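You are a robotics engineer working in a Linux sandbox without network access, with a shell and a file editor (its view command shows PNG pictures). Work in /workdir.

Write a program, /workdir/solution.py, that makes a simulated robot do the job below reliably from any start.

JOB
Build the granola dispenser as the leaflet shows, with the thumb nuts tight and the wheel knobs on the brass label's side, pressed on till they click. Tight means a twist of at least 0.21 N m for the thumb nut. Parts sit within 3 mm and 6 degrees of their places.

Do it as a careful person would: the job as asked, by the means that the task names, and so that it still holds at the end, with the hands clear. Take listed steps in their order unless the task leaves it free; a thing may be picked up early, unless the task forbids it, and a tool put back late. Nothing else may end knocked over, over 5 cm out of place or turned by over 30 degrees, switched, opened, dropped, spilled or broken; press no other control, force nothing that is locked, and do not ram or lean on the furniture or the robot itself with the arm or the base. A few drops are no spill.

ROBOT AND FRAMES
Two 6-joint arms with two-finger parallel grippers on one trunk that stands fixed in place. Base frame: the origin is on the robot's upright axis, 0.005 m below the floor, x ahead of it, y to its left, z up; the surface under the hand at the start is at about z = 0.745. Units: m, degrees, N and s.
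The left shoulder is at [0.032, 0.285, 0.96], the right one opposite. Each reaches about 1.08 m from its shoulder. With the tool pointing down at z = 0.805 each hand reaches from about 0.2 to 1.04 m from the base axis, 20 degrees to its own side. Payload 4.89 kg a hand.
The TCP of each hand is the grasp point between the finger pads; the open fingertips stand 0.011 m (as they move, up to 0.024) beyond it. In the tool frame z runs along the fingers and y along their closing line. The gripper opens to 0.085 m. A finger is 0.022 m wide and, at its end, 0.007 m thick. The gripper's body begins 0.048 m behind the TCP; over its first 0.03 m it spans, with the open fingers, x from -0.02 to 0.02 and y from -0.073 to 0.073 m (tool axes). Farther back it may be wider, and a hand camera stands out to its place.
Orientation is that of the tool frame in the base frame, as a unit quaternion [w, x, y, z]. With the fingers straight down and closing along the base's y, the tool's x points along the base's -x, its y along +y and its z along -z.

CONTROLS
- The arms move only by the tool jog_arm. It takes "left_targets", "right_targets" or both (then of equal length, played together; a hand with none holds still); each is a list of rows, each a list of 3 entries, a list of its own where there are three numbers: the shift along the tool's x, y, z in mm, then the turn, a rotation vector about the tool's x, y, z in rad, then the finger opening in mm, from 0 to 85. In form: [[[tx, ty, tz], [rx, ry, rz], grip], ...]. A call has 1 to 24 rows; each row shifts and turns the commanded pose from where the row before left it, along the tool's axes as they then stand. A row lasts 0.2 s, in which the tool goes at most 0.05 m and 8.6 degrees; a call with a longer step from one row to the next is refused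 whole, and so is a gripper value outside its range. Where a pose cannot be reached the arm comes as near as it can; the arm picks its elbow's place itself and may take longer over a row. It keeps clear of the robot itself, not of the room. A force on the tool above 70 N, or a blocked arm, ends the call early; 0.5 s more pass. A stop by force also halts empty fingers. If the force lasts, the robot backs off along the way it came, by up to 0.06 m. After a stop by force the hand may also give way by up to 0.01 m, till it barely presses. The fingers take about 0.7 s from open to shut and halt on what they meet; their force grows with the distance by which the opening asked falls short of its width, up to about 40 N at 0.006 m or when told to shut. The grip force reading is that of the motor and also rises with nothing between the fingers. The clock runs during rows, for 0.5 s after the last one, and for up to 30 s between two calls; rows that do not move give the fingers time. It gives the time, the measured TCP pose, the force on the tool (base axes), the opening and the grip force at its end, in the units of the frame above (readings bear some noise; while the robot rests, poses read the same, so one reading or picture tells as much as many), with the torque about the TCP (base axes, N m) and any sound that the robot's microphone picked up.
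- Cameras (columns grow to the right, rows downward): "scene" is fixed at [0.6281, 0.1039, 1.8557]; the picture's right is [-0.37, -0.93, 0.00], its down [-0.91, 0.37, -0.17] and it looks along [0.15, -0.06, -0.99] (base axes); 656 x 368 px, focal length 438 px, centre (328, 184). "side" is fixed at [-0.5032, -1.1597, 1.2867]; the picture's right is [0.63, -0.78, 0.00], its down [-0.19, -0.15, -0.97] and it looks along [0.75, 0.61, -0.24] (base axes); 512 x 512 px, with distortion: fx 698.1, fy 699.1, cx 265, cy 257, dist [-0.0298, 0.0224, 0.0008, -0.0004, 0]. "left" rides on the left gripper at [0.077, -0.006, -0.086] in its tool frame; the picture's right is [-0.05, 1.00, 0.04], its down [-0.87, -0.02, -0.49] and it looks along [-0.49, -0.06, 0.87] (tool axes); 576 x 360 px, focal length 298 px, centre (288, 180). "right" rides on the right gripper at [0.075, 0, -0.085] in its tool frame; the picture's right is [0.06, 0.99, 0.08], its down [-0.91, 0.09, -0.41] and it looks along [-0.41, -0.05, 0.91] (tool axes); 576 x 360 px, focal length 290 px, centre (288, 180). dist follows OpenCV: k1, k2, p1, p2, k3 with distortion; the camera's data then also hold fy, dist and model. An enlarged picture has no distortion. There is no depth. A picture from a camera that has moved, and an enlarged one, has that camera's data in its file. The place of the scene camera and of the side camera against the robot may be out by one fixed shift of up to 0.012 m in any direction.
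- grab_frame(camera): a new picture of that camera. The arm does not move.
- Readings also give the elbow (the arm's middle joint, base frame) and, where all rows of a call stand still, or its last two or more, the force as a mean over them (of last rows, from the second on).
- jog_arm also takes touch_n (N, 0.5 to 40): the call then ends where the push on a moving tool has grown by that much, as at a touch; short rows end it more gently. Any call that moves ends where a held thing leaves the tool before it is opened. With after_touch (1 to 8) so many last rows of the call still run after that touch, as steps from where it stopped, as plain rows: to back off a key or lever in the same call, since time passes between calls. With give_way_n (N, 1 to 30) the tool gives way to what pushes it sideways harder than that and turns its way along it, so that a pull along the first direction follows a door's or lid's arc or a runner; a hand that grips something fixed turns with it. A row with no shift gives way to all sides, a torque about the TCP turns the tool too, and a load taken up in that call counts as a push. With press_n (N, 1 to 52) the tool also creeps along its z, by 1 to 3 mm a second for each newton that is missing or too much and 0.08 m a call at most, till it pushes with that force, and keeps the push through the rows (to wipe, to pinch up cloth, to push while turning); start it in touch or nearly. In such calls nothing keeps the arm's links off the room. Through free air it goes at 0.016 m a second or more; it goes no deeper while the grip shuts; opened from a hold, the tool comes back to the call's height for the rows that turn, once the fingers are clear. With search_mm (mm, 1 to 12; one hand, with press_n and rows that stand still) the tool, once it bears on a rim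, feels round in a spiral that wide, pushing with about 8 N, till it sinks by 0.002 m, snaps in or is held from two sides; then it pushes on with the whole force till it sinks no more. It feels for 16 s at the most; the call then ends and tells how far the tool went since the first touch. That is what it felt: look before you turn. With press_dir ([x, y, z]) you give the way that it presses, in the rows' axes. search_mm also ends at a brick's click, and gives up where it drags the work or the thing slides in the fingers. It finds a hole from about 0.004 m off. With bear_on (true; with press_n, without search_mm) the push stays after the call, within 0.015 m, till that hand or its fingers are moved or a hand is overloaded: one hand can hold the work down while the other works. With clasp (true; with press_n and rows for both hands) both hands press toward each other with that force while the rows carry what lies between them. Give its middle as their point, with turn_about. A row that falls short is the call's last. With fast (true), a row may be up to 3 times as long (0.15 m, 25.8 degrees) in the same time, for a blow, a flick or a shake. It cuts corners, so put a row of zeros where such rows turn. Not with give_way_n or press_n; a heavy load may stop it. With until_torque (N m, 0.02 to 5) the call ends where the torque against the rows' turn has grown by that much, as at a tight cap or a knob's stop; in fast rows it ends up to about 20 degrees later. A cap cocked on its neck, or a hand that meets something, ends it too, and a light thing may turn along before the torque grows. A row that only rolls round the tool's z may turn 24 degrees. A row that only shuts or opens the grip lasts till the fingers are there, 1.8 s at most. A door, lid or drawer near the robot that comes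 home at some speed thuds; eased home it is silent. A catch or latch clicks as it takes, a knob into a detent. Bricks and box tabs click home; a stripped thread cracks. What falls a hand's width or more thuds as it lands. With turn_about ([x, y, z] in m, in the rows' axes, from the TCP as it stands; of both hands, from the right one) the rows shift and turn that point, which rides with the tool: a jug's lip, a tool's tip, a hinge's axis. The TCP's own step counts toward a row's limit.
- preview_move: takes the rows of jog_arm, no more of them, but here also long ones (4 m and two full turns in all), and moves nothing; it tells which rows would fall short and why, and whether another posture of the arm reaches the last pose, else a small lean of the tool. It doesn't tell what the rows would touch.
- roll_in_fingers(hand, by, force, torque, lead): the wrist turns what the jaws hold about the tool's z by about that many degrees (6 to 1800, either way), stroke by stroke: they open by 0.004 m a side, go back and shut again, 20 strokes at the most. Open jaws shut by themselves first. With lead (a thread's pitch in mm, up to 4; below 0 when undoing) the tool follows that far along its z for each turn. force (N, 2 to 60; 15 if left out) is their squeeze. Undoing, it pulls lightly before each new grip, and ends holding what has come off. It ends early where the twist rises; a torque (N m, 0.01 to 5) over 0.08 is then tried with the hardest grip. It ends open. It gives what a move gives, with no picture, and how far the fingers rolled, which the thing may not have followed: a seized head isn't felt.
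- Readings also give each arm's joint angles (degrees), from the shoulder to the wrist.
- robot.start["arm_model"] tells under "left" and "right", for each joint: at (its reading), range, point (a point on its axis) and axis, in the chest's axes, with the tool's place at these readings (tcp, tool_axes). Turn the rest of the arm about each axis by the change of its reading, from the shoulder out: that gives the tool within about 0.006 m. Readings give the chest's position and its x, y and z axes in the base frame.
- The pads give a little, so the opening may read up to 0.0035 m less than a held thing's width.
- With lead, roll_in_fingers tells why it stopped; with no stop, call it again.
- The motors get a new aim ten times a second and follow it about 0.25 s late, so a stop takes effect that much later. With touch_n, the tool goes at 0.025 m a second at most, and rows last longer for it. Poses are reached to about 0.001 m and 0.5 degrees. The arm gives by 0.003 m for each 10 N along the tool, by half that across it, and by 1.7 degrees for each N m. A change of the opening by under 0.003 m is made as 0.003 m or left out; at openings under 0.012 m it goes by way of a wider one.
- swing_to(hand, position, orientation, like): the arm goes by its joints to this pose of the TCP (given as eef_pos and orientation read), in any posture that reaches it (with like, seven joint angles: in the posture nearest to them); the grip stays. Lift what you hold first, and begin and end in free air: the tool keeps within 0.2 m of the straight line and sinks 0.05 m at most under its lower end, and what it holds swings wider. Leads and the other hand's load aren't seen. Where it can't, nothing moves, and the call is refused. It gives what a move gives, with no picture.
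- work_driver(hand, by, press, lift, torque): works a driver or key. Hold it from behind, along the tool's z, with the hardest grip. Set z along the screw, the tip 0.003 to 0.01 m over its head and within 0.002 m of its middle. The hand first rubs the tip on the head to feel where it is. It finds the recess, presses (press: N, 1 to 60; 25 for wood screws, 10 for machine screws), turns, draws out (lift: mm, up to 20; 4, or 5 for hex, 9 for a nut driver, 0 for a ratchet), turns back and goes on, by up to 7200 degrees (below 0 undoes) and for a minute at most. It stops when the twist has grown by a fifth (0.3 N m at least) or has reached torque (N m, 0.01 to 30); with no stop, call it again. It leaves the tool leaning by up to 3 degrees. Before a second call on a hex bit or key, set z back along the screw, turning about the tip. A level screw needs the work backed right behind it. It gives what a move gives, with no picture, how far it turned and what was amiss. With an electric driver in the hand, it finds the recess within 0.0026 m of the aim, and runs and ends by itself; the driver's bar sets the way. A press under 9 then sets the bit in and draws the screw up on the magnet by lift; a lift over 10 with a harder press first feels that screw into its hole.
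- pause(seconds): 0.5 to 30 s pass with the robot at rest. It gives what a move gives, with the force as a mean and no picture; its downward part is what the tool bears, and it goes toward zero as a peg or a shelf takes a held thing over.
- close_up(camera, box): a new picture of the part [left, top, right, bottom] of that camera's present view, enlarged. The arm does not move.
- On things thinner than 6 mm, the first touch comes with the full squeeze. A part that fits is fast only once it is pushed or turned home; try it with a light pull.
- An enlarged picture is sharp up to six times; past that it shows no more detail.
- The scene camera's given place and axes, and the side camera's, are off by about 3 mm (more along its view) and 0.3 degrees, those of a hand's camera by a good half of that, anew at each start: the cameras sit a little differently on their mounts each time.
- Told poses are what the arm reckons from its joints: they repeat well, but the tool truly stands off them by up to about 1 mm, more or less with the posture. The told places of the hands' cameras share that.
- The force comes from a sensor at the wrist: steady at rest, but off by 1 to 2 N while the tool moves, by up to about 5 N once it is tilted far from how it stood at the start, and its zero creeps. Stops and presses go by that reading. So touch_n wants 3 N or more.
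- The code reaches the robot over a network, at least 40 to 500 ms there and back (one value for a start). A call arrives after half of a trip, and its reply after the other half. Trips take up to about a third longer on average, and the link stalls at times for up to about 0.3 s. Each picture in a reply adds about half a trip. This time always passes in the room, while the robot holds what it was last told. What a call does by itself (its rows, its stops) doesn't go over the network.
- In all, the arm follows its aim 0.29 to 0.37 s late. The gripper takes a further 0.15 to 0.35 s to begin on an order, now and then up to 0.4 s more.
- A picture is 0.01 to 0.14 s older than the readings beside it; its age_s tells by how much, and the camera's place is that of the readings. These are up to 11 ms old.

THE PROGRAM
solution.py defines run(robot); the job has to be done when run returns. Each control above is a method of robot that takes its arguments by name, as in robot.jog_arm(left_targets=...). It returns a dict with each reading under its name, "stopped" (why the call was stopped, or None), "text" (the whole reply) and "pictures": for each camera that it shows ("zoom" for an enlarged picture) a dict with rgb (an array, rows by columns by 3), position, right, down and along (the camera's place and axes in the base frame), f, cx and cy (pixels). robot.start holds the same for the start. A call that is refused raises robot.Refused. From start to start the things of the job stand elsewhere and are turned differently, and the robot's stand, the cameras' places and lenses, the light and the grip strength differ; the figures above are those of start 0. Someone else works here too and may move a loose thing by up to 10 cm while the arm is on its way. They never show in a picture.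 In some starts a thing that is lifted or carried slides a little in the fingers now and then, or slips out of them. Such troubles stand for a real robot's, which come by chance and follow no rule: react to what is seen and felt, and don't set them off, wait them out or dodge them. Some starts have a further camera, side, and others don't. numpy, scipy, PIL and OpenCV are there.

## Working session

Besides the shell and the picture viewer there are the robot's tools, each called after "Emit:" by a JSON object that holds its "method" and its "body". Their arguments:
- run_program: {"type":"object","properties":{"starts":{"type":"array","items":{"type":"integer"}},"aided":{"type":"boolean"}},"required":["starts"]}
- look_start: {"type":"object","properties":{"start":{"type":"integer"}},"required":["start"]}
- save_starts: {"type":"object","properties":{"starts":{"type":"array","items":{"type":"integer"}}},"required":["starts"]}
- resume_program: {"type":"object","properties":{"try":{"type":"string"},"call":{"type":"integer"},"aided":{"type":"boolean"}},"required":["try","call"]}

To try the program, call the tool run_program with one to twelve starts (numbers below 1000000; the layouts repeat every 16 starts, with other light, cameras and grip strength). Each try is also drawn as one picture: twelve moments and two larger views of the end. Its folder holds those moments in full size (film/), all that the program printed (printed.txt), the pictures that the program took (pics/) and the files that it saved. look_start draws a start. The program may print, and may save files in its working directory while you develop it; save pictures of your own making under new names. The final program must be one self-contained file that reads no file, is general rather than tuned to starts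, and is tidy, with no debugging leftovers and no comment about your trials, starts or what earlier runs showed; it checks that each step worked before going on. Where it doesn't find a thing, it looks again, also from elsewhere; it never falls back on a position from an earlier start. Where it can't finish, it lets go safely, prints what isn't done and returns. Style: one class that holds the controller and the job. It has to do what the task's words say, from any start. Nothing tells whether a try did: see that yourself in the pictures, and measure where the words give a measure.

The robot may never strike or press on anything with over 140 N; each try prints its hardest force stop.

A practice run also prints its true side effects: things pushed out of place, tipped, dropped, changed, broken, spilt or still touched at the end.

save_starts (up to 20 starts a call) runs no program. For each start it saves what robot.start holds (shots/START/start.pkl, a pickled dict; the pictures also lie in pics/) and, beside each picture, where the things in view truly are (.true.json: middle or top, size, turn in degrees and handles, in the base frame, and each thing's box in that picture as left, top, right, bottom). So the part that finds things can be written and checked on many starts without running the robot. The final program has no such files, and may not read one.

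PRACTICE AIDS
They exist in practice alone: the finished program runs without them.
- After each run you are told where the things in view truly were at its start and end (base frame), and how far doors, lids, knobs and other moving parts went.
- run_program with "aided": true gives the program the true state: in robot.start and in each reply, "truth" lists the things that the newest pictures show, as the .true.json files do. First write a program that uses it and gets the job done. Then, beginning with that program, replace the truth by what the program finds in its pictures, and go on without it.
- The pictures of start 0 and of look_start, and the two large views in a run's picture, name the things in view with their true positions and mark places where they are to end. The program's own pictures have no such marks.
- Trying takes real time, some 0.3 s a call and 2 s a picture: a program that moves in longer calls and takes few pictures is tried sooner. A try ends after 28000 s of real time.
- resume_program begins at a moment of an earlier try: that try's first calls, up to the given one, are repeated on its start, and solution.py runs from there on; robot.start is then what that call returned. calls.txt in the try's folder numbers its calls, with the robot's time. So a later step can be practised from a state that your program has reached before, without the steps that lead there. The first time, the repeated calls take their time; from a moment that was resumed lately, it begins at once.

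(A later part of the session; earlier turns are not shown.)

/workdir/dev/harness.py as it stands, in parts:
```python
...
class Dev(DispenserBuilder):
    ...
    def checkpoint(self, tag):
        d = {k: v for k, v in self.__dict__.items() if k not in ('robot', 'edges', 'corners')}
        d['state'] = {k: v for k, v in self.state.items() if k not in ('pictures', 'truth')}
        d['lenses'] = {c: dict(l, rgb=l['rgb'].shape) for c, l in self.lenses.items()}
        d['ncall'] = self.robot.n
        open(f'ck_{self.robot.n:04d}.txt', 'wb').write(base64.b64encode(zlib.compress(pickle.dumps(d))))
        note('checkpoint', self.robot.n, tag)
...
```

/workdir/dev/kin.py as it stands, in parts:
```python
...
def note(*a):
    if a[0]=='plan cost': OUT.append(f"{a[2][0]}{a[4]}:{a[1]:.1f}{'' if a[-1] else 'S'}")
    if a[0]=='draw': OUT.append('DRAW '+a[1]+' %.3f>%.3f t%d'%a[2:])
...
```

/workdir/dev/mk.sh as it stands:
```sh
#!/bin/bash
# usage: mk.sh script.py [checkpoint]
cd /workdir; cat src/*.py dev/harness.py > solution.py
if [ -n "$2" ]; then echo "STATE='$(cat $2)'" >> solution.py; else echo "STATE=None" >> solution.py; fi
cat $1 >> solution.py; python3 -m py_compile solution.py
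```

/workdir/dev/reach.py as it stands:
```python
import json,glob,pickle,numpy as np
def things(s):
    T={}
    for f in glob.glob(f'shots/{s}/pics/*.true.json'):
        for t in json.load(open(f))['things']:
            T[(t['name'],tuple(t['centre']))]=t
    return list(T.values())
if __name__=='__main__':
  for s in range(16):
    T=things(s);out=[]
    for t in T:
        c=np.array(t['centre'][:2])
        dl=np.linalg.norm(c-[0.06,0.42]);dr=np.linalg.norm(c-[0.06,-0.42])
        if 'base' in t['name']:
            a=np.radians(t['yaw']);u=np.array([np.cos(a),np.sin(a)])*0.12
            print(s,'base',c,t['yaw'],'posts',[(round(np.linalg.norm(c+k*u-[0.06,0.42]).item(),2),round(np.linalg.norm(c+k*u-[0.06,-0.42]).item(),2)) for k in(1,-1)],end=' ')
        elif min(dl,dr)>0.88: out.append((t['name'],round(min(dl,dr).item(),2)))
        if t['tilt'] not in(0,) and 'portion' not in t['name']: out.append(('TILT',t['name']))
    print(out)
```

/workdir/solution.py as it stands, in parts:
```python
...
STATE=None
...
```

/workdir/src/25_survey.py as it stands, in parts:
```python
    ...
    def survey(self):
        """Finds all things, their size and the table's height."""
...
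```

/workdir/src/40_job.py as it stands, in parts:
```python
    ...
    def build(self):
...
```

```bash
cd /workdir && cat src/30_plan.py
```

```text
    # ------------------------------------------------------------------------------- planning

    def holds(self, grips):
        """The ways to hold a part, each with the tool's pose in the part's frame."""
        tilts = sorted({sign * tilt for tilt in TILTS for sign in (-1, 1)}, key=abs)
        for (spin, width, middle, lowest, cost), flip, tilt in itertools.product(grips, (0, 180), tilts):
            if flip and not any(middle[:2]):
                continue
            width, middle, lowest = (np.multiply(value, self.scale * MM) for value in (width, middle, lowest))
            pose = turn("z", spin + flip) @ turn("y", tilt) @ DOWN
            pad = carry(pose @ shift(z=fingertip(width)), PAD)
            pose[2, 3] = lowest - pad[:, 2].min()
            pose[:2, 3] = middle[:2] - pad[np.abs(pad[:, 2] + pose[2, 3] - middle[2]) < 2 * MM, :2].mean(0)
            yield SimpleNamespace(pose=pose, width=width, tilt=tilt, cost=cost, middle=middle)

    @staticmethod
    def twists(kind, seated):
        """The turns that leave a part as good as it was."""
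        if kind == "wheel":
            return [turn("y", angle) for angle in (range(-60, 61, 10) if seated else [0])]
        return [turn("z", angle) for angle in range(0, 360, 15 if kind in ROUND else 180)]

    def effort(self, hand, pose, opening, things):
        """What it costs to come in to a pose along the tool's axis; infinite where it can't be done."""
        way = []
        for back in (0, 0.035, APPROACH):
            way.append(arm_joints(hand, pose @ shift(z=-back)))
            if way[-1] is None or abs(way[-1][5]) > 160:
                return np.inf
        least = 0.1
        for joints in way:
            least = min(least, self.room(hand, joints, opening, things, alone=True))
            if least < 1.0 * MM:
                return np.inf
        elbow = min(joints[2] for joints in way)
        return (max(0, 6 - least / MM) * 0.6 + max(0, 30 - elbow) * 0.12 + abs(way[0][5]) / 300
                + (angle_between(pose[:3, 2], -UP) / 45) ** 2)

    def grasp(self, hand, hold, thing, pose, others, seated=False):
        """The best way for a hand to have a thing at a pose with a given hold, among other things."""
        best = SimpleNamespace(hand=hand, hold=hold, pose=pose, twist=None, cost=np.inf)
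        if seated and (hold.cost >= 6 or thing.kind == "nut" and hold.tilt):
            return best
        for twist in self.twists(thing.kind, seated):
            things = others + [SimpleNamespace(kind=thing.kind, pose=pose @ twist)]
            cost = hold.cost / 2 + self.effort(hand, pose @ twist @ hold.pose, min(hold.width + SLACK, 0.085), things)
            if cost < best.cost:
                best.twist, best.cost = twist, cost
        best.cost += 0.4 * self.parked(hand)
        return best

    def grasps(self, thing, pose, others, seated=False):
        """One grasp for each hand and hold, always in the same order."""
        for hold, hand in itertools.product(self.holds(GRIPS[thing.kind]), HANDS):
            yield self.grasp(hand, hold, thing, pose, others, seated)

    def reachable(self, thing, others):
        return any(grasp.cost < 6 for grasp in self.grasps(thing, thing.pose, others))

    @staticmethod
    def cheapest(grasps, count=3):
        return sorted((grasp for grasp in grasps if grasp.cost < np.inf), key=lambda grasp: grasp.cost)[:count]

    def inland(self, points):
        """How far points lie inside the stretch of the table that the parts were laid out on."""
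        return -(points[..., :2] @ self.bounds[:, :2].T + self.bounds[:, 2]).max(-1)

    def spots(self, thing):
        """Free poses on the table to set a thing down at, chosen among the roomiest and nearest places."""
        points = np.mgrid[0.5:1:0.02, -0.7:0.7:0.02, self.table:self.table:1j].reshape(3, -1).T
        points = points[self.inland(points) > 0.035]
        room = np.min([distance_to(BODIES[one.kind], carry(inv(self.sized(one.pose)), points + height * UP))
                       for one in self.standing(thing) for height in (0.005, 0.07)], axis=0)
        merit = np.minimum(room, 0.11) - 0.1 * np.linalg.norm(points[:, :2] - [0.62, 0], axis=1)
        chosen = []
        for point in points[np.argsort(-merit)]:
            if len(chosen) < 8 and all(np.linalg.norm(point - other) > 0.08 for other in chosen):
                chosen.append(point)
        poses = [shift(*point) @ turn("z", angle) @ self.at(z=RESTING[thing.kind]) for point in chosen
                 for angle in range(0, 1 if thing.kind in ROUND else 360 if thing.kind == "wheel" else 180, 20)]
        return [pose for pose in poses if self.fits(thing, pose)]

    def fits(self, thing, pose, margin=0.012):
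        """Whether a thing could stand at a pose without touching others."""
        corners = carry(self.sized(pose), self.corners[thing.kind])
        return self.room_around(np.c_[corners, np.zeros(len(corners))], self.standing(thing)) > margin

    def detours(self, thing, ends=None):
        """Plans that move a thing to where it can be taken for one of the given grasps, or else from straight above."""
        others = self.standing(thing)
        takes = self.cheapest(self.grasps(thing, thing.pose, others))
        if ends is None:
            ends = [SimpleNamespace(hand=hand, hold=next(self.holds(GRIPS[thing.kind])), cost=0) for hand in HANDS]
        for spot in self.spots(thing) if takes and ends else ():
            onward = min(self.grasp(end.hand, end.hold, thing, spot, others).cost + 2 * end.cost for end in ends)
            for take in takes if onward < np.inf else ():
                leave = self.grasp(take.hand, take.hold, thing, spot, others)
                yield SimpleNamespace(thing=thing, take=take, leave=leave, cost=take.cost + leave.cost + onward + 2)

    def plan(self, things, seat):
        """Chooses a thing and the grasps to take and to leave it.

        That is one of the given things, to its seat or to a better place on the table, or a thing that bars the way.
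        """
        ends = list(self.grasps(things[0], seat, self.standing(), seated=True))
        plans = [SimpleNamespace(thing=thing, take=take, leave=leave, cost=take.cost + 2 * leave.cost) for thing in things
                 for take, leave in zip(self.grasps(thing, thing.pose, self.standing(thing)), ends)]
        if min(plan.cost for plan in plans) > 7:
            plans += [plan for thing in things for plan in self.detours(thing, self.cheapest(ends))]
        if not self.cheapest(plans):
            for other in (one for one in self.standing(*things) if one.side is None and one.kind in GRIPS):
                if any(self.reachable(thing, self.standing(thing, other)) for thing in things) and self.cheapest(
                        self.grasps(things[0], seat, self.standing(other), seated=True)):
                    plans += [plan for plan in self.detours(other) if gap(plan.leave.pose, other.pose)[0] > 0.1]
        for plan in self.cheapest(plans):
            note('plan cost', round(plan.cost, 2), plan.take.hand, 'tilt', plan.take.hold.tilt, 'w', round(plan.take.hold.width, 3), plan.thing.kind, 'direct', plan.leave.pose is seat)
            return plan
        raise RuntimeError(f"no arm can bring a {things[0].kind} to its place")

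    def strain(self, pose):
        """How far out of easy reach the work on the nuts and knobs lies when the base stands at a pose."""
        points = carry(self.sized(pose), np.array([(POST, 0, 0), (-POST, 0, 0), (BAY, -185, 0), (-BAY, -185, 0)]) * MM)
        return max(0.0, cdist(points[:, :2], [SHOULDER[hand][:2] for hand in HANDS]).min(1).max() - EASY_REACH)

    def plan_draw(self):
        """The grasp on the bridge and the shortest slide that bring the dispenser within reach."""
        base, bridge = self.part("base"), self.part("bridge")
        others = [thing for thing in self.standing() if thing.side is None]
        takes = self.cheapest(self.grasps(bridge, bridge.pose, self.standing(bridge)), 8)
        centre = shift(*base.pose[:3, 3])
        moves = [(np.linalg.norm(way) + abs(angle) / 500, shift(*way) @ centre @ turn("z", angle) @ inv(centre))
                 for way in self.grid(*np.eye(3)[:2], 0.3, 0.015) for angle in range(-90, 91, 10)]
        for _, move in sorted(moves, key=lambda one: one[0] + 6 * self.strain(one[1] @ base.pose)):
            sweep = (carry(self.sized(pose), self.corners["base"]) for pose in self.line(base.pose, move @ base.pose, 0.02)[::-1])
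            if all(self.inland(corners).min() > -0.02 and self.room_around(np.pad(corners, ((0, 0), (0, 1))), others) > 0.01
                   for corners in sweep):
                for take in takes:
                    if self.effort(take.hand, move @ bridge.pose @ take.twist @ take.hold.pose, 0.075, others) < np.inf:
                        return take, move
        raise RuntimeError("the dispenser can't be brought within reach")
```

```bash
cd /workdir && cat src/40_job.py
```

```text
    # ------------------------------------------------------------------------------- handling

    def part(self, kind, side=0):
        """The part of that kind that sits on one side (-1 or 1) of the dispenser, or None."""
        return next((thing for thing in self.things if thing.kind == kind and thing.side in (0, side)), None)

    def loose(self, kind):
        return [thing for thing in self.things if thing.kind == kind and thing.side is None]

    def follow(self, move):
        """Notes that the dispenser has moved, with all that is on it."""
        for thing in self.things:
            if thing.side is not None:
                thing.pose = move @ thing.pose

    def seat(self, kind, side):
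        """The pose that a part is to end in, from the present pose of the part that bears it."""
        bearer, height, _ = SEATS[kind]
        along = {"dish": BAY, "chute": BAY, "nut": POST}.get(kind, 0) * side
        pose = self.part(bearer, side).pose
        pose = self.level(pose, pose[2, 3])
        if pose[:3, 1] @ self.part("base").pose[:3, 1] < 0:
            pose = pose @ turn("z", 180)
        if kind == "knob":
            pose = pose @ AXLE
        return pose @ self.at(along, 0, height)

    def screens(self, thing):
        """What may hide a thing from a camera: the things near it and those in the hands."""
        near = [(one.kind, one.pose) for one in self.standing(thing) if gap(one.pose, thing.pose)[0] < 0.3]
        near += [(one.kind, self.tool(hand) @ one.in_hand) for hand, one in self.held.items()
                 if one is not None and one is not thing]
        return [((BODIES if kind == "hopper" else DRAWINGS)[kind], self.sized(pose)) for kind, pose in near]

    def look_at(self, hand, thing, reach, swing):
        """Corrects a thing's pose by the hand's camera. Tells whether it is there."""
        view = self.snap(hand, self.around(thing.kind, thing.pose, reach + 0.004))
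        pose, share = self.locate(view, thing.kind, thing.pose, reach, swing, self.screens(thing))
        note('look', thing.kind, 'moved', pp(inv(thing.pose) @ pose))
        if share > SEEN:
            thing.pose = pose
        return share > SEEN

    def confirm(self, hand, thing, reach, swing):
        """Corrects a thing's pose, or gives it up as lost; with a part of the dispenser, the base may have moved."""
        if not self.look_at(hand, thing, reach, swing):
            thing.lost = True
            self.part("base").lost = thing.side is not None
            raise RuntimeError(f"the {thing.kind} isn't where it was")

    def look_in_hand(self, hand):
        """Measures how the held part sits in the fingers."""
        thing = self.held[hand]
        view = self.snap(hand, self.around(thing.kind, self.tool(hand) @ thing.in_hand, 0.012))
        pose = view.tool @ thing.in_hand
        frame = view.tool @ shift(*carry(thing.in_hand, thing.hold.middle))
        pitch = 0 if thing.kind == "knob" else 12
        poses = [frame @ turn("y", angle) @ inv(frame) @ pose for angle in sorted(range(-pitch, pitch + 1, 2), key=abs)]
        rough, _ = self.search(view, thing.kind, poses, self.grid(frame[:3, 0], frame[:3, 2], 0.01))
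        spread = (3, 0.4, 3, 0.7, 3 if pitch else 0.5, 0.7)
        kept = self.refine([view], thing.kind, pose, spread, frame=frame, reaches=(1.0, 0.8, 0.5))
        slid = self.refine([view], thing.kind, rough, spread, frame=frame)
        pose, share = slid if slid[1] > kept[1] + 0.1 else kept
        note('in hand change', pp(inv(frame) @ pose @ inv(thing.in_hand) @ inv(view.tool) @ frame))
        if share < SEEN:
            raise RuntimeError(f"the {thing.kind} doesn't sit well in the fingers")
        thing.in_hand = inv(view.tool) @ pose

    def back_off(self, hand):
        self.slide(hand, self.aim[hand] @ shift(z=-APPROACH), 0.012, still=1)

    def pick(self, thing, grasp):
        """Shuts the fingers on a thing."""
        hand, hold = grasp.hand, grasp.hold
        thing.pose = thing.pose @ grasp.twist
        self.park(self.other(hand))
        self.opening[hand] = min(hold.width + SLACK, 0.085)
        self.travel(hand, thing.pose @ hold.pose @ shift(z=-APPROACH))
        self.confirm(hand, thing, 0.012, 8)
        goal = thing.pose @ hold.pose
        self.slide(hand, goal @ shift(z=-0.045))
        if not self.slide(hand, goal, 0.005, still=1, touch_n=5)["stopped"] and self.look_at(hand, thing, 0.004, 3):
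            if gap(self.tool(hand), thing.pose @ hold.pose)[0] > 1.5 * MM:
                self.slide(hand, thing.pose @ hold.pose, 0.003, touch_n=5)
            self.set_fingers(hand, 0)
            note('width', self.width(hand), hold.width)
            if -3.5 * MM < self.width(hand) - hold.width < 2.5 * MM and self.width(hand) > 0.7 * MM:
                thing.in_hand, thing.hold, self.held[hand] = inv(hold.pose), hold, thing
                return
            self.set_fingers(hand, hold.width + SLACK)
        thing.lost = True
        self.slide(hand, goal @ shift(z=-APPROACH), 0.012)
        raise RuntimeError(f"the fingers missed the {thing.kind}")

    def vantage(self, hand, near, thing):
        """A pose close to a given one from which the hand's camera sees much of a thing, past what the hand holds."""
        lens, load = self.lenses[hand], self.held[hand]
        mounted = [(BODIES[one.kind], self.sized(one.pose)) for one in self.standing(thing) if one.side is not None]
        best, best_merit = near, -1.0
        for way, bearing, up in [(0, 0, 0)] + list(itertools.product((0.04, 0.08, 0.12), range(0, 360, 45), (0, 0.04))):
            pose = shift(*turn("z", heading(near[:3, 1]) + bearing)[:2, 0] * way, up) @ near
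            screens = mounted + [(finger_screen(self.width(hand)), pose)]
            if load is not None:
                screens.append((BODIES[load.kind], pose @ self.sized(load.in_hand)))
            view = SimpleNamespace(pose=pose @ self.mount[hand], f=lens["f"], centre=np.array([lens["cx"], lens["cy"]]),
                                   size=np.array(lens["rgb"].shape[1::-1]), screens=screens)
            merit = len(self.outline(view, thing.kind, self.sized(thing.pose))[0]) * (1 - 2.5 * (way + up))
            if merit > best_merit and self.free(hand, pose, 0.012):
                best, best_merit = pose, merit
        return best

    def bring(self, grasp, side):
        """Brings the held part to the mouth of its seat. Gives the seat."""
        hand, thing = grasp.hand, self.held[grasp.hand]
        bearer, depth = self.part(SEATS[thing.kind][0], side), SEATS[thing.kind][2] * self.scale * MM

        def before_seat(way):
            return self.seat(thing.kind, side) @ shift(z=depth + way) @ grasp.twist @ inv(thing.in_hand)

        self.travel(hand, self.vantage(hand, before_seat(0.025), bearer))
        self.confirm(hand, bearer, 0.008, 3)
        self.look_in_hand(hand)
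        self.travel(hand, before_seat(0.025))
        self.settle(hand, before_seat(0.004), carry(self.sized(thing.in_hand), self.corners[thing.kind]), 0.7 * MM)
        return self.seat(thing.kind, side)

    def short(self, hand, seat):
        """How far the held part still is from being home."""
        return (inv(seat) @ self.tool(hand) @ self.held[hand].in_hand)[2, 3]

    def advance(self, hand, seat, way, **options):
        return self.slide(hand, shift(*-way * seat[:3, 2]) @ self.aim[hand], 0.0025 if way > 0 else 0.006, **options)

    def hook(self, hand, seat):
        """Starts a close fit by one corner: dips that corner, draws it snug, and levels the part about it."""
        kind = self.held[hand].kind
        length, width, outward = MOUTHS[kind]
        corner = seat @ self.at(length / 2, width / 2, SEATS[kind][2])
        rest = inv(corner @ shift(z=0.004)) @ self.aim[hand]
        stops = [corner @ nudge([aside * outward * MM, aside * outward * MM, height * MM, -dip / width, dip / length, 0]) @ rest
                 for aside, height, dip in ((1.6, 3, 4.5), (1.6, -2.8, 4.5), (-1.6, -2.8, 4.5), (-1.6, -3.5, 0), (0, -4, 0))]
        self.slide(hand, stops[0], still=1)
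        self.jog(hand, [pose for a, b in zip(stops, stops[1:]) for pose in self.line(a, b, 0.002, 2) + [b]], touch_n=8)

    def insert(self, hand, seat):
        """Eases the held part into its seat, feeling round for the opening if it sticks. Tells whether it is home."""
        home = min(SEATS[self.held[hand].kind][2] / 2, 2.5) * MM
        way = (-self.tool(hand)[:3, :3].T @ seat[:3, 2]).tolist()
        note('at mouth', pp(inv(seat) @ self.tool(hand) @ self.held[hand].in_hand))
        if self.held[hand].kind in MOUTHS:
            self.hook(hand, seat)
            note('after hook', pp(inv(seat) @ self.tool(hand) @ self.held[hand].in_hand))
        self.advance(hand, seat, self.short(hand, seat) + 0.005, touch_n=6)
        note('after descent', pp(inv(seat) @ self.tool(hand) @ self.held[hand].in_hand))
        if self.short(hand, seat) > home:
            self.jog(hand, [], still=5 + int(self.short(hand, seat) / 0.003), press_n=7, press_dir=way)
            note('after press', pp(inv(seat) @ self.tool(hand) @ self.held[hand].in_hand))
        if self.short(hand, seat) > home:
            self.jog(hand, [], still=3, press_n=8, press_dir=way, search_mm=3)
            note('after search', pp(inv(seat) @ self.tool(hand) @ self.held[hand].in_hand))
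        return -4 * MM < self.short(hand, seat) < home

    def thread(self, hand, seat, entered):
        """Feels for the pin that the held part goes over, with light touches. Tells whether it has gone over it."""
        before = self.aim[hand]
        for aside, bearing in [(0, 0)] + [(1.3, bearing) for bearing in (90, 270, 30, 210, 150, 330)]:
            self.settle(hand, shift(*(seat @ turn("z", bearing))[:3, 0] * aside * MM) @ before)
            touched = self.advance(hand, seat, self.short(hand, seat) + 0.006, touch_n=4)["stopped"]
            note('thread', aside, bearing, pp(inv(seat) @ self.tool(hand) @ self.held[hand].in_hand))
            if self.short(hand, seat) < entered:
                return bool(touched)
            self.advance(hand, seat, -0.004)
        return False

    def slip_on(self, hand, seat):
        """Pushes the held knob over its axle as far as it goes lightly."""
        done = self.thread(hand, seat, 3.5 * MM)
        self.advance(hand, seat, -0.001)
        return done

    def screw_on(self, hand, seat):
        """Starts the held nut on its stud and turns it till it is tight. Tells whether it is."""
        if not self.thread(hand, seat, 10.5 * MM):
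            return False
        for _ in range(5):
            reply = self.roll(hand, 1800, lead=PITCH, torque=TORQUE)
            note('rolled', self.short(hand, seat))
            if reply["stopped"] or self.short(hand, seat) < -3 * MM:
                break
        if "torque asked" in reply["text"] and self.short(hand, seat) < 3 * MM:
            return True
        self.roll(hand, -1800, lead=-PITCH, torque=2 * TORQUE)
        self.set_fingers(hand, 0)
        return False

    def roll(self, hand, degrees, **options):
        reply = self.call("roll_in_fingers", hand=hand, by=degrees, **options)
        self.aim[hand], self.opening[hand] = self.tool(hand), self.width(hand)
        return reply

    def release(self, hand):
        thing, self.held[hand] = self.held[hand], None
        thing.pose = self.tool(hand) @ thing.in_hand
        self.set_fingers(hand, thing.hold.width + SLACK)
        self.back_off(hand)

    def set_down(self, hand, pose):
        """Sets the held part on the table."""
        thing, level = self.held[hand], shift(*pose[:3, 3])
        self.travel(hand, shift(z=0.025) @ pose @ inv(thing.in_hand))
        self.advance(hand, level, 0.04, touch_n=4)
        self.release(hand)
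        thing.pose = pose

    def put_in(self, grasp, side):
        """Puts the held part into its seat, and sees that it stays there."""
        hand, thing = grasp.hand, self.held[grasp.hand]
        for _ in range(3):
            seat = self.bring(grasp, side)
            if {"nut": self.screw_on, "knob": self.slip_on}.get(thing.kind, self.insert)(hand, seat):
                break
            self.advance(hand, seat, self.short(hand, seat) - SEATS[thing.kind][2] * MM - 0.025)
        else:
            raise RuntimeError(f"the {thing.kind} doesn't go in")
        thing.side = side
        self.release(hand)
        self.confirm(hand, thing, 0.004, 3)
        note('result', pp(inv(seat) @ thing.pose))

    # -------------------------------------------------------------------------------- the job
    # Each step tells whether it is finished; it is begun anew till it is.

    def move_over(self, plan):
        self.pick(plan.thing, plan.take)
        self.set_down(plan.take.hand, plan.leave.pose @ plan.leave.twist)

    def fetch_from_behind(self, kind):
        """Fetches forward the parts that those of a kind would bar the way to, once they are in their places."""
        coming = [SimpleNamespace(kind=kind, pose=self.seat(kind, side)) for side in (-1, 1)]
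        for thing in (thing for thing in self.things if thing.side is None and thing.kind in GRIPS):
            if not self.reachable(thing, self.standing(thing) + coming) and self.reachable(thing, self.standing(thing)):
                for plan in self.cheapest(self.detours(thing), 1):
                    note('plan cost', round(plan.cost, 2), plan.take.hand, 'tilt', plan.take.hold.tilt, thing.kind, False)
                    self.move_over(plan)
        return True

    def add(self, kind, side):
        """Adds a part to the dispenser, or first makes a move on the table that helps toward that."""
        if self.part(kind, side) is None:
            seat = self.seat(kind, side)
            plan = self.plan(self.loose(kind), seat)
            if plan.leave.pose is seat:
                self.pick(plan.thing, plan.take)
                self.put_in(plan.leave, side)
            else:
                self.move_over(plan)
        return self.part(kind, side) is not None

    def draw_near(self):
        """Slides the dispenser by its bridge plate to where both nuts and both knobs can be reached."""
        base, bridge = self.part("base"), self.part("bridge")
        if self.strain(base.pose) > 0.015:
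            take, move = self.plan_draw()
            hand, goal = take.hand, move @ bridge.pose @ take.twist @ take.hold.pose
            note('draw', pp(inv(base.pose) @ move @ base.pose), self.strain(base.pose), self.strain(move @ base.pose), take.hold.tilt)
            self.pick(bridge, take)
            before, self.held[hand] = self.tool(hand), None
            self.jog(hand, self.line(self.aim[hand], shift(z=before[2, 3] - goal[2, 3]) @ goal, 0.005, 2), still=1, touch_n=25)
            self.follow(self.level(self.tool(hand) @ inv(before) @ base.pose, base.pose[2, 3]) @ inv(base.pose))
            self.set_fingers(hand, take.hold.width + SLACK)
            self.back_off(hand)
            self.confirm(hand, base, 0.008, 3)
        return True

    @staticmethod
    def level(pose, height):
        """A pose set upright, at a height."""
        return shift(*pose[:2, 3], height) @ turn("z", heading(pose[:3, 1]) - 90)

    def click(self, side):
        """Squeezes a knob home with one hand, against its chute's back or else against the axle's other end."""
        chute, knob = self.part("chute", side), self.part("knob", side)
        for grip in GRIPS["click"]:
            middle = self.level(self.seat("wheel", side), self.part("wheel", side).pose[2, 3])
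            things = self.standing(knob, self.part("wheel", side))
            hand, hold = min(itertools.product(HANDS, self.holds([grip])), key=lambda one: self.parked(one[0])
                             + self.effort(one[0], middle @ one[1].pose, 0.085, things))
            self.park(self.other(hand))
            self.opening[hand] = 0.085
            self.travel(hand, middle @ hold.pose @ shift(z=-APPROACH))
            self.confirm(hand, chute, 0.008, 3)
            goal, snaps = self.seat("wheel", side) @ hold.pose, self.snaps
            self.settle(hand, goal @ shift(z=-0.04))
            home = False
            if not self.slide(hand, goal, 0.004, touch_n=4)["stopped"]:
                self.opening[hand] = 0.055
                self.jog(hand, [], still=5)
                note('squeeze', self.width(hand), hold.width, self.snaps - snaps)
                home = self.snaps > snaps or -5 * MM < self.width(hand) - hold.width < 0
                self.set_fingers(hand, 0.085)
            self.back_off(hand)
            if home:
                return True
        knob.lost = True
        raise RuntimeError("the knob doesn't click")

    def fit_knob(self, kind, side):
        return self.add(kind, side) and self.click(side)

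    def empty_hands(self):
        """Puts what a hand still holds back where it was taken."""
        for hand, thing in self.held.items():
            if thing is not None:
                self.set_down(hand, thing.pose)

    def attempt(self, step, *arguments):
        """Does a step. After a mishap it empties the hands, looks for what is lost and begins anew."""
        for _ in range(7):
            try:
                self.empty_hands()
                self.find_lost()
                if step(*arguments):
                    return True
            except (RuntimeError, self.robot.Refused) as trouble:
                print(f"Trying again: {trouble}.")
        return False

    def clear_off(self):
        """Lets go of everything and takes both arms away from the work."""
        for step in (self.empty_hands, lambda: self.park("left"), lambda: self.park("right")):
            try:
                step()
            except (RuntimeError, self.robot.Refused) as trouble:
                print(f"Not clear of the work: {trouble}.")

    def steps(self):
        """The leaflet's steps in their order, each with its name, method and arguments. The farther side comes first."""
        far = 1 if self.part("base").pose[0, 0] > 0 else -1

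        def pair(kind, method=self.add):
            return [(f"first {kind}", method, kind, far), (f"second {kind}", method, kind, -far)]

        return [*pair("dish"), ("bridge", self.add, "bridge", 0), ("drawing the base near", self.draw_near), *pair("nut"),
                ("making ready for the chutes", self.fetch_from_behind, "chute"), *pair("chute"),
                *pair("wheel"), *pair("knob", self.fit_knob),
                ("making ready for the hoppers", self.fetch_from_behind, "hopper"), *pair("hopper"), *pair("lid")]

    def build(self):
        left = [("the whole job, as the parts or the label weren't found",)]
        if self.attempt(self.survey) and self.attempt(self.read_label):
            left = self.steps()
            while left and self.attempt(*left[0][1:]):
                del left[0]
        self.clear_off()
        print("Not done: " + ", ".join(step[0] for step in left) + "." if left else "The dispenser is built.")
```

```bash
cd /workdir && cat dev/kin.py dev/kall.sh dev/lg.sh dev/ed.py dev/off.py dev/r.py dev/j1.py; nproc; ls runs
```

```text
exec(open('/workdir/dev/off.py').read())
from reach import things
cv2.setNumThreads(1)
OUT=[]
def note(*a):
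    if a[0]=='plan cost': OUT.append(f"{a[2][0]}{a[4]}:{a[1]:.1f}{'' if a[-1] else 'S'}")
    if a[0]=='draw': OUT.append('DRAW '+a[1]+' %.3f>%.3f t%d'%a[2:])
def print(*a,**k): OUT.append('!!'+' '.join(map(str,a)))
class Kin(DispenserBuilder):
    def __init__(self,s):
        st=pickle.load(open(f'shots/{s}/start.pkl','rb')); r=FakeRobot(); r.start=st; r.Refused=KeyboardInterrupt
        self.P={}; self.J={}; self.W={h:0.085 for h in HANDS}; self.state=st
        for h in HANDS: self.P[h]=DispenserBuilder.tool(self,h); self.J[h]=DispenserBuilder.joints(self,h)
        super().__init__(r); self.from_truth(things(s)); self.rows=0; self.want=0
        self.bounds=ConvexHull(np.concatenate([carry(self.sized(t.pose),self.corners[t.kind]) for t in self.things])[:,:2]).equations
        L=SimpleNamespace(kind='leaflet',pose=None,side=None,lost=True); self.find(self.view('scene',st['pictures']['scene']),L); self.things.append(L); L.lost=False
    def tool(self,h): return self.P[h]
    def joints(self,h): return self.J[h]
    def width(self,h): return self.W[h]
    def jog(self,h,poses,still=0,**o):
        for p in poses:
            j=arm_joints(h,p); self.rows+=1
            if j is None:
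                if 'IK' not in OUT[-1:]: OUT.append('IK')
            else: self.J[h]=j
            self.P[h]=self.aim[h]=p
        self.W[h]=self.opening[h] or self.want
        if self.opening[h]==0.055: self.snaps+=1
        return dict(stopped=None,text='')
    def pick(self,t,g): self.want=g.hold.width; super().pick(t,g)
    def look_at(self,h,t,*a):
        lens=self.lenses[h]
        v=SimpleNamespace(pose=self.tool(h)@self.mount[h],f=lens['f'],centre=np.array([lens['cx'],lens['cy']]),size=np.array([576,360]),screens=[(finger_screen(self.width(h)),self.tool(h))])
        n=len(self.outline(v,t.kind,self.sized(t.pose),self.screens(t))[0])
        if n<45: OUT.append(f'({t.kind} {n}pts)')
        return True
    def look_in_hand(self,h): pass
    def insert(self,h,seat): self.advance(h,seat,self.short(h,seat)); return True
    slip_on=insert
    def screw_on(self,h,seat):
        self.insert(h,seat); j=self.J[h].copy(); m=1
        for a in range(-170,171,20):
            j[5]=a; b=arm_balls(h,j,0.04)[32:]; m=min(m,self.room_around(b,self.standing()))
        if m<0.03: OUT.append('sweep %.3f'%m)
        return True
    def set_down(self,h,pose):
        t=self.held[h]; self.travel(h,shift(z=0.025)@pose@inv(t.in_hand)); self.advance(h,shift(),0.025); self.release(h); t.pose=pose
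if __name__=='__main__':
  for s in eval(sys.argv[1]):
    k=Kin(s); t0=time.time(); OUT.clear()
    for h in HANDS: k.park(h)
    for st in k.steps():
        if not st[0].startswith('sec'): OUT.append('|'+st[0].replace('first ','')[:2])
        try:
            for _ in range(4):
                if st[1](*st[2:]): break
            else: OUT.append('LOOP'); break
        except RuntimeError as e: OUT.append('FAIL '+str(e)); break
    builtins.print(s,' '.join(OUT),'rows',k.rows,'t',round(time.time()-t0),flush=True)
cd /workdir; export OMP_NUM_THREADS=1; (timeout 570 python3 dev/kin.py "range(0,16,2)" > /tmp/k0 2>&1 & timeout 570 python3 dev/kin.py "range(1,16,2)" > /tmp/k1 2>&1; wait); cat /tmp/k0 /tmp/k1 | sort -n | sed 's/ 0.0 | 0.00 0.00//; s/|ma |/|/g'
#!/bin/bash
# usage: lg.sh run from to
awk -v a=${2:-0} -v b=${3:-99999} '/^[0-9]/{n=$1} n>=a&&n<=b' /workdir/runs/$1*/log.txt | sed "s/'left_targets'/L/; s/'right_targets'/R/; s/ x \[.*//; s/jog_arm //; s/the force on the tool changed by as much as was asked/TOUCH/; s/; the commanded pose now lies on the row's line, as far along as the tool got/ (line)/; s/ (\(left\|right\) hand)//; s/{'camera': //; s/'//g" | cut -c1-${W:-260}
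def sub(path, old, new, count=1):
    p='/workdir/'+path; s=open(p).read()
    assert old in s, ('missing', old[:60])
    assert count!=1 or s.count(old)==1, ('ambiguous', old[:60])
    open(p,'w').write(s.replace(old,new))
def between(path, a, b, new):
    p='/workdir/'+path; s=open(p).read()
    i=s.index(a); j=s.index(b,i+1) if b else len(s)
    open(p,'w').write(s[:i]+new+s[j:])
"""offline access to the program's code and a run's pictures"""
import glob, json, re, sys
src = ''.join(open(f).read() for f in sorted(glob.glob('/workdir/src/*.py'))) + open('/workdir/dev/harness.py').read()
exec(compile(src, 'prog', 'exec'))
class FakeRobot:
    start = {}; Refused = Exception
def load(ck):
    import os; cwd = os.getcwd(); os.makedirs('/tmp/off', exist_ok=True); st = open(ck).read(); os.chdir('/tmp/off')
    d = Dev(FakeRobot(), st); LOG[0] = None; os.chdir(cwd); d.__class__ = DispenserBuilder
    return d
def pic_files(run):
    calls = [l.split() for l in open(run + '/log.txt') if re.match(r'\d+ (close_up|grab_frame)', l)]
    files = sorted(f for f in glob.glob(run + '/pics/*.png') if not f.split('/')[-1].startswith('000'))
    return {int(c[0]): (c[3].strip("',}"), f) for c, f in zip(calls[::-1], files[::-1])}
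def picture(f):
    p = json.load(open(f[:-4] + '.json')); p['rgb'] = cv2.imread(f)[:, :, ::-1]; return p
def survey(run):
    S = pickle.load(open(run + '/survey.pkl', 'rb')); d = load(sorted(glob.glob(run + '/ck*'))[0]); d.from_truth(S['truth'])
    V = {k: SimpleNamespace(**dict(v, levels={}, image=cv2.imdecode(v['image'], 1).astype(np.float32))) for k, v in S['views'].items()}
    return d, V
def bgr(im): return np.clip(im[:, :, ::-1], 0, 255).astype(np.uint8).copy()
sys.path.insert(0, '/workdir/dev')
from mont import mont
DispenserBuilder.from_truth = Dev.from_truth
def run(robot):
    d = quick(robot); truth = d.robot.truth
    out = dict(truth=truth, views={})
    def keep(name, v):
        out['views'][name] = dict(v.__dict__, image=cv2.imencode('.png', np.clip(v.image + 0.5, 0, 255).astype(np.uint8))[1], screens=[])
    table, scale = d.table, d.scale
    d.table = 0.74
    v = d.mosaic('scene'); keep('scene', v)
    bridge = [t for t in d.things if t.kind == 'bridge'][0]; true = bridge.pose.copy()
    eye = v.pose[:3, 3]; bridge.pose[:3, 3] = eye + (true[:3, 3] - eye) * (0.74 - eye[2]) / (table - eye[2]); d.scale = 0.967
    hand = min(HANDS, key=lambda h: np.linalg.norm(bridge.pose[:3, 3] - SHOULDER[h]))
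    try:
        s, z = d.measure(hand, bridge)
        print('scale err %.4f table err %.1f' % (s - scale, (z - table) * 1000), pp(inv(true) @ bridge.pose))
    except Exception as e: print('measure', repr(e))
    d.table, d.scale = table, scale
    base = d.part('base')
    for k, face in enumerate((base.pose, base.pose @ turn('z', 180))):
        spot = (face @ d.at(0, -69.7, 7))[:3, 3]
        tries = [(h, d.viewpoint(h, spot, heading(face[:3, 1]) + aside, lean, dist)) for lean in (45, 35, 25) for aside in (0, 25, -25, 50, -50) for dist in (0.22, 0.3) for h in sorted(HANDS, key=d.parked)]
        ok = next(((h, p) for h, p in tries if d.free(h, p, 0.03)), None)
        if ok is None: print('no view of face', k); continue
        h, p = ok
        try:
            d.park(d.other(h)); d.travel(h, p)
            keep(f'face{k}', d.snap(h, carry(d.sized(face), MM * np.array([(x, -69.7, z) for x in (-90, 90) for z in (-20, 40)]))))
        except Exception as e: print('face', repr(e))
    for h in sorted(HANDS, key=d.parked):
        try:
            d.park(d.other(h))
            point = np.array([0.82, 0.33 * SIDE[h], d.table])
            p = d.viewpoint(h, point, 0, 22, 0.52); print(h, arm_joints(h, p))
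            d.travel(h, p); keep(h, d.mosaic(h))
        except Exception as e: print('over', repr(e))
    pickle.dump(out, open('survey.pkl', 'wb')); d.checkpoint('end'); print(d.state['time_s'])
def quick(robot):
    Dev.find = Dev.find_true
    d = Dev(robot, STATE)
    if STATE: return d
    for h in HANDS: d.calibrate(h); d.park(h)
    r = d.call('grab_frame', camera='scene'); d.from_truth(r['truth'])
    return d
def add(d, kind, side):
    d.add(kind, side); print(kind, side, 'done', d.state['time_s']); d.checkpoint(f'{kind} {side} done')
2
002_start12
003_start12
005_start12
006_start12
007_start12
008_start12
009_start11
009_start9
011_start11
012_start11
013_start11
014_start15
014_start4
015_start4
016_start15
016_start4
017_start15
017_start4
018_start20
018_start31
019_start10
019_start31
020_start10
021_start0
021_start1
021_start10
021_start13
021_start19
021_start2
021_start30
021_start5
021_start6
021_start7
021_start8
021_start9
```

```bash
cd /workdir && cat > dev/full.py <<'EOF'
class Full(Dev):
    def attempt(self, step, *a):
        ok = super().attempt(step, *a)
        note('STEP', step.__name__, a, ok, self.state['time_s'], 'cpu', round(time.process_time()))
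        self.checkpoint(f'{step.__name__} {a}')
        return ok
def run(robot):
    d = Full(robot, STATE)
    if STATE:
        d.survey = d.read_label = lambda: True
        d.survey.__name__ = 'skip'
    d.build()
EOF
dev/mk.sh dev/full.py && cat dev/k2.py && (OMP_NUM_THREADS=1 python3 dev/kin.py "[7]")
```

```text
__name__='x'; exec(open('/workdir/dev/kin.py').read()); print=builtins.print
for s,kind in ((12,'lid'),(7,'lid'),(15,'chute'),(0,'chute'),(10,'chute'),(13,'chute')):
    k=Kin(s)
    t=max(k.loose(kind),key=lambda t:min(np.linalg.norm(t.pose[:2,3]-SHOULDER[h][:2]) for h in HANDS))
    if kind=='lid': k.things=[x for x in k.things if x.kind in('lid','leaflet','base')]
    print(s,kind,pp(t.pose),[round(float(np.linalg.norm(t.pose[:2,3]-SHOULDER[h][:2])),3) for h in HANDS],pp(k.things[-1].pose))
    for h in HANDS:
        for hold in k.holds(GRIPS[kind]):
            for tw in k.twists(kind,False):
                P=t.pose@tw@hold.pose; js=[arm_joints(h,P@shift(z=-b)) for b in (0,.035,.08)]
                if js[0] is None: continue
                o=min(hold.width+SLACK,.085); b=arm_balls(h,js[0],o)
                w=min((k.room_around(b,[x]),x.kind) for x in k.things)
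                print('  ',h,hold.tilt,round(hold.width,3),js[0].astype(int),[j is None for j in js[1:]],'%.4f %s'%w,'%.1f'%k.effort(h,P,o,k.things))
7 |di l0:1.8 l-20:2.7 |br l0:0.6 |dr |nu l0:2.4 l0:1.8 |ma |ch l0:0.4 r-38:3.7 |wh r0:1.7 l0:2.0 |kn l60:3.2 l38:4.0 |ma |ho l-10:0.8 r-52:7.2S l0:1.7 |li l-20:3.6 FAIL no arm can bring a lid to its place rows 1387 t 20
```

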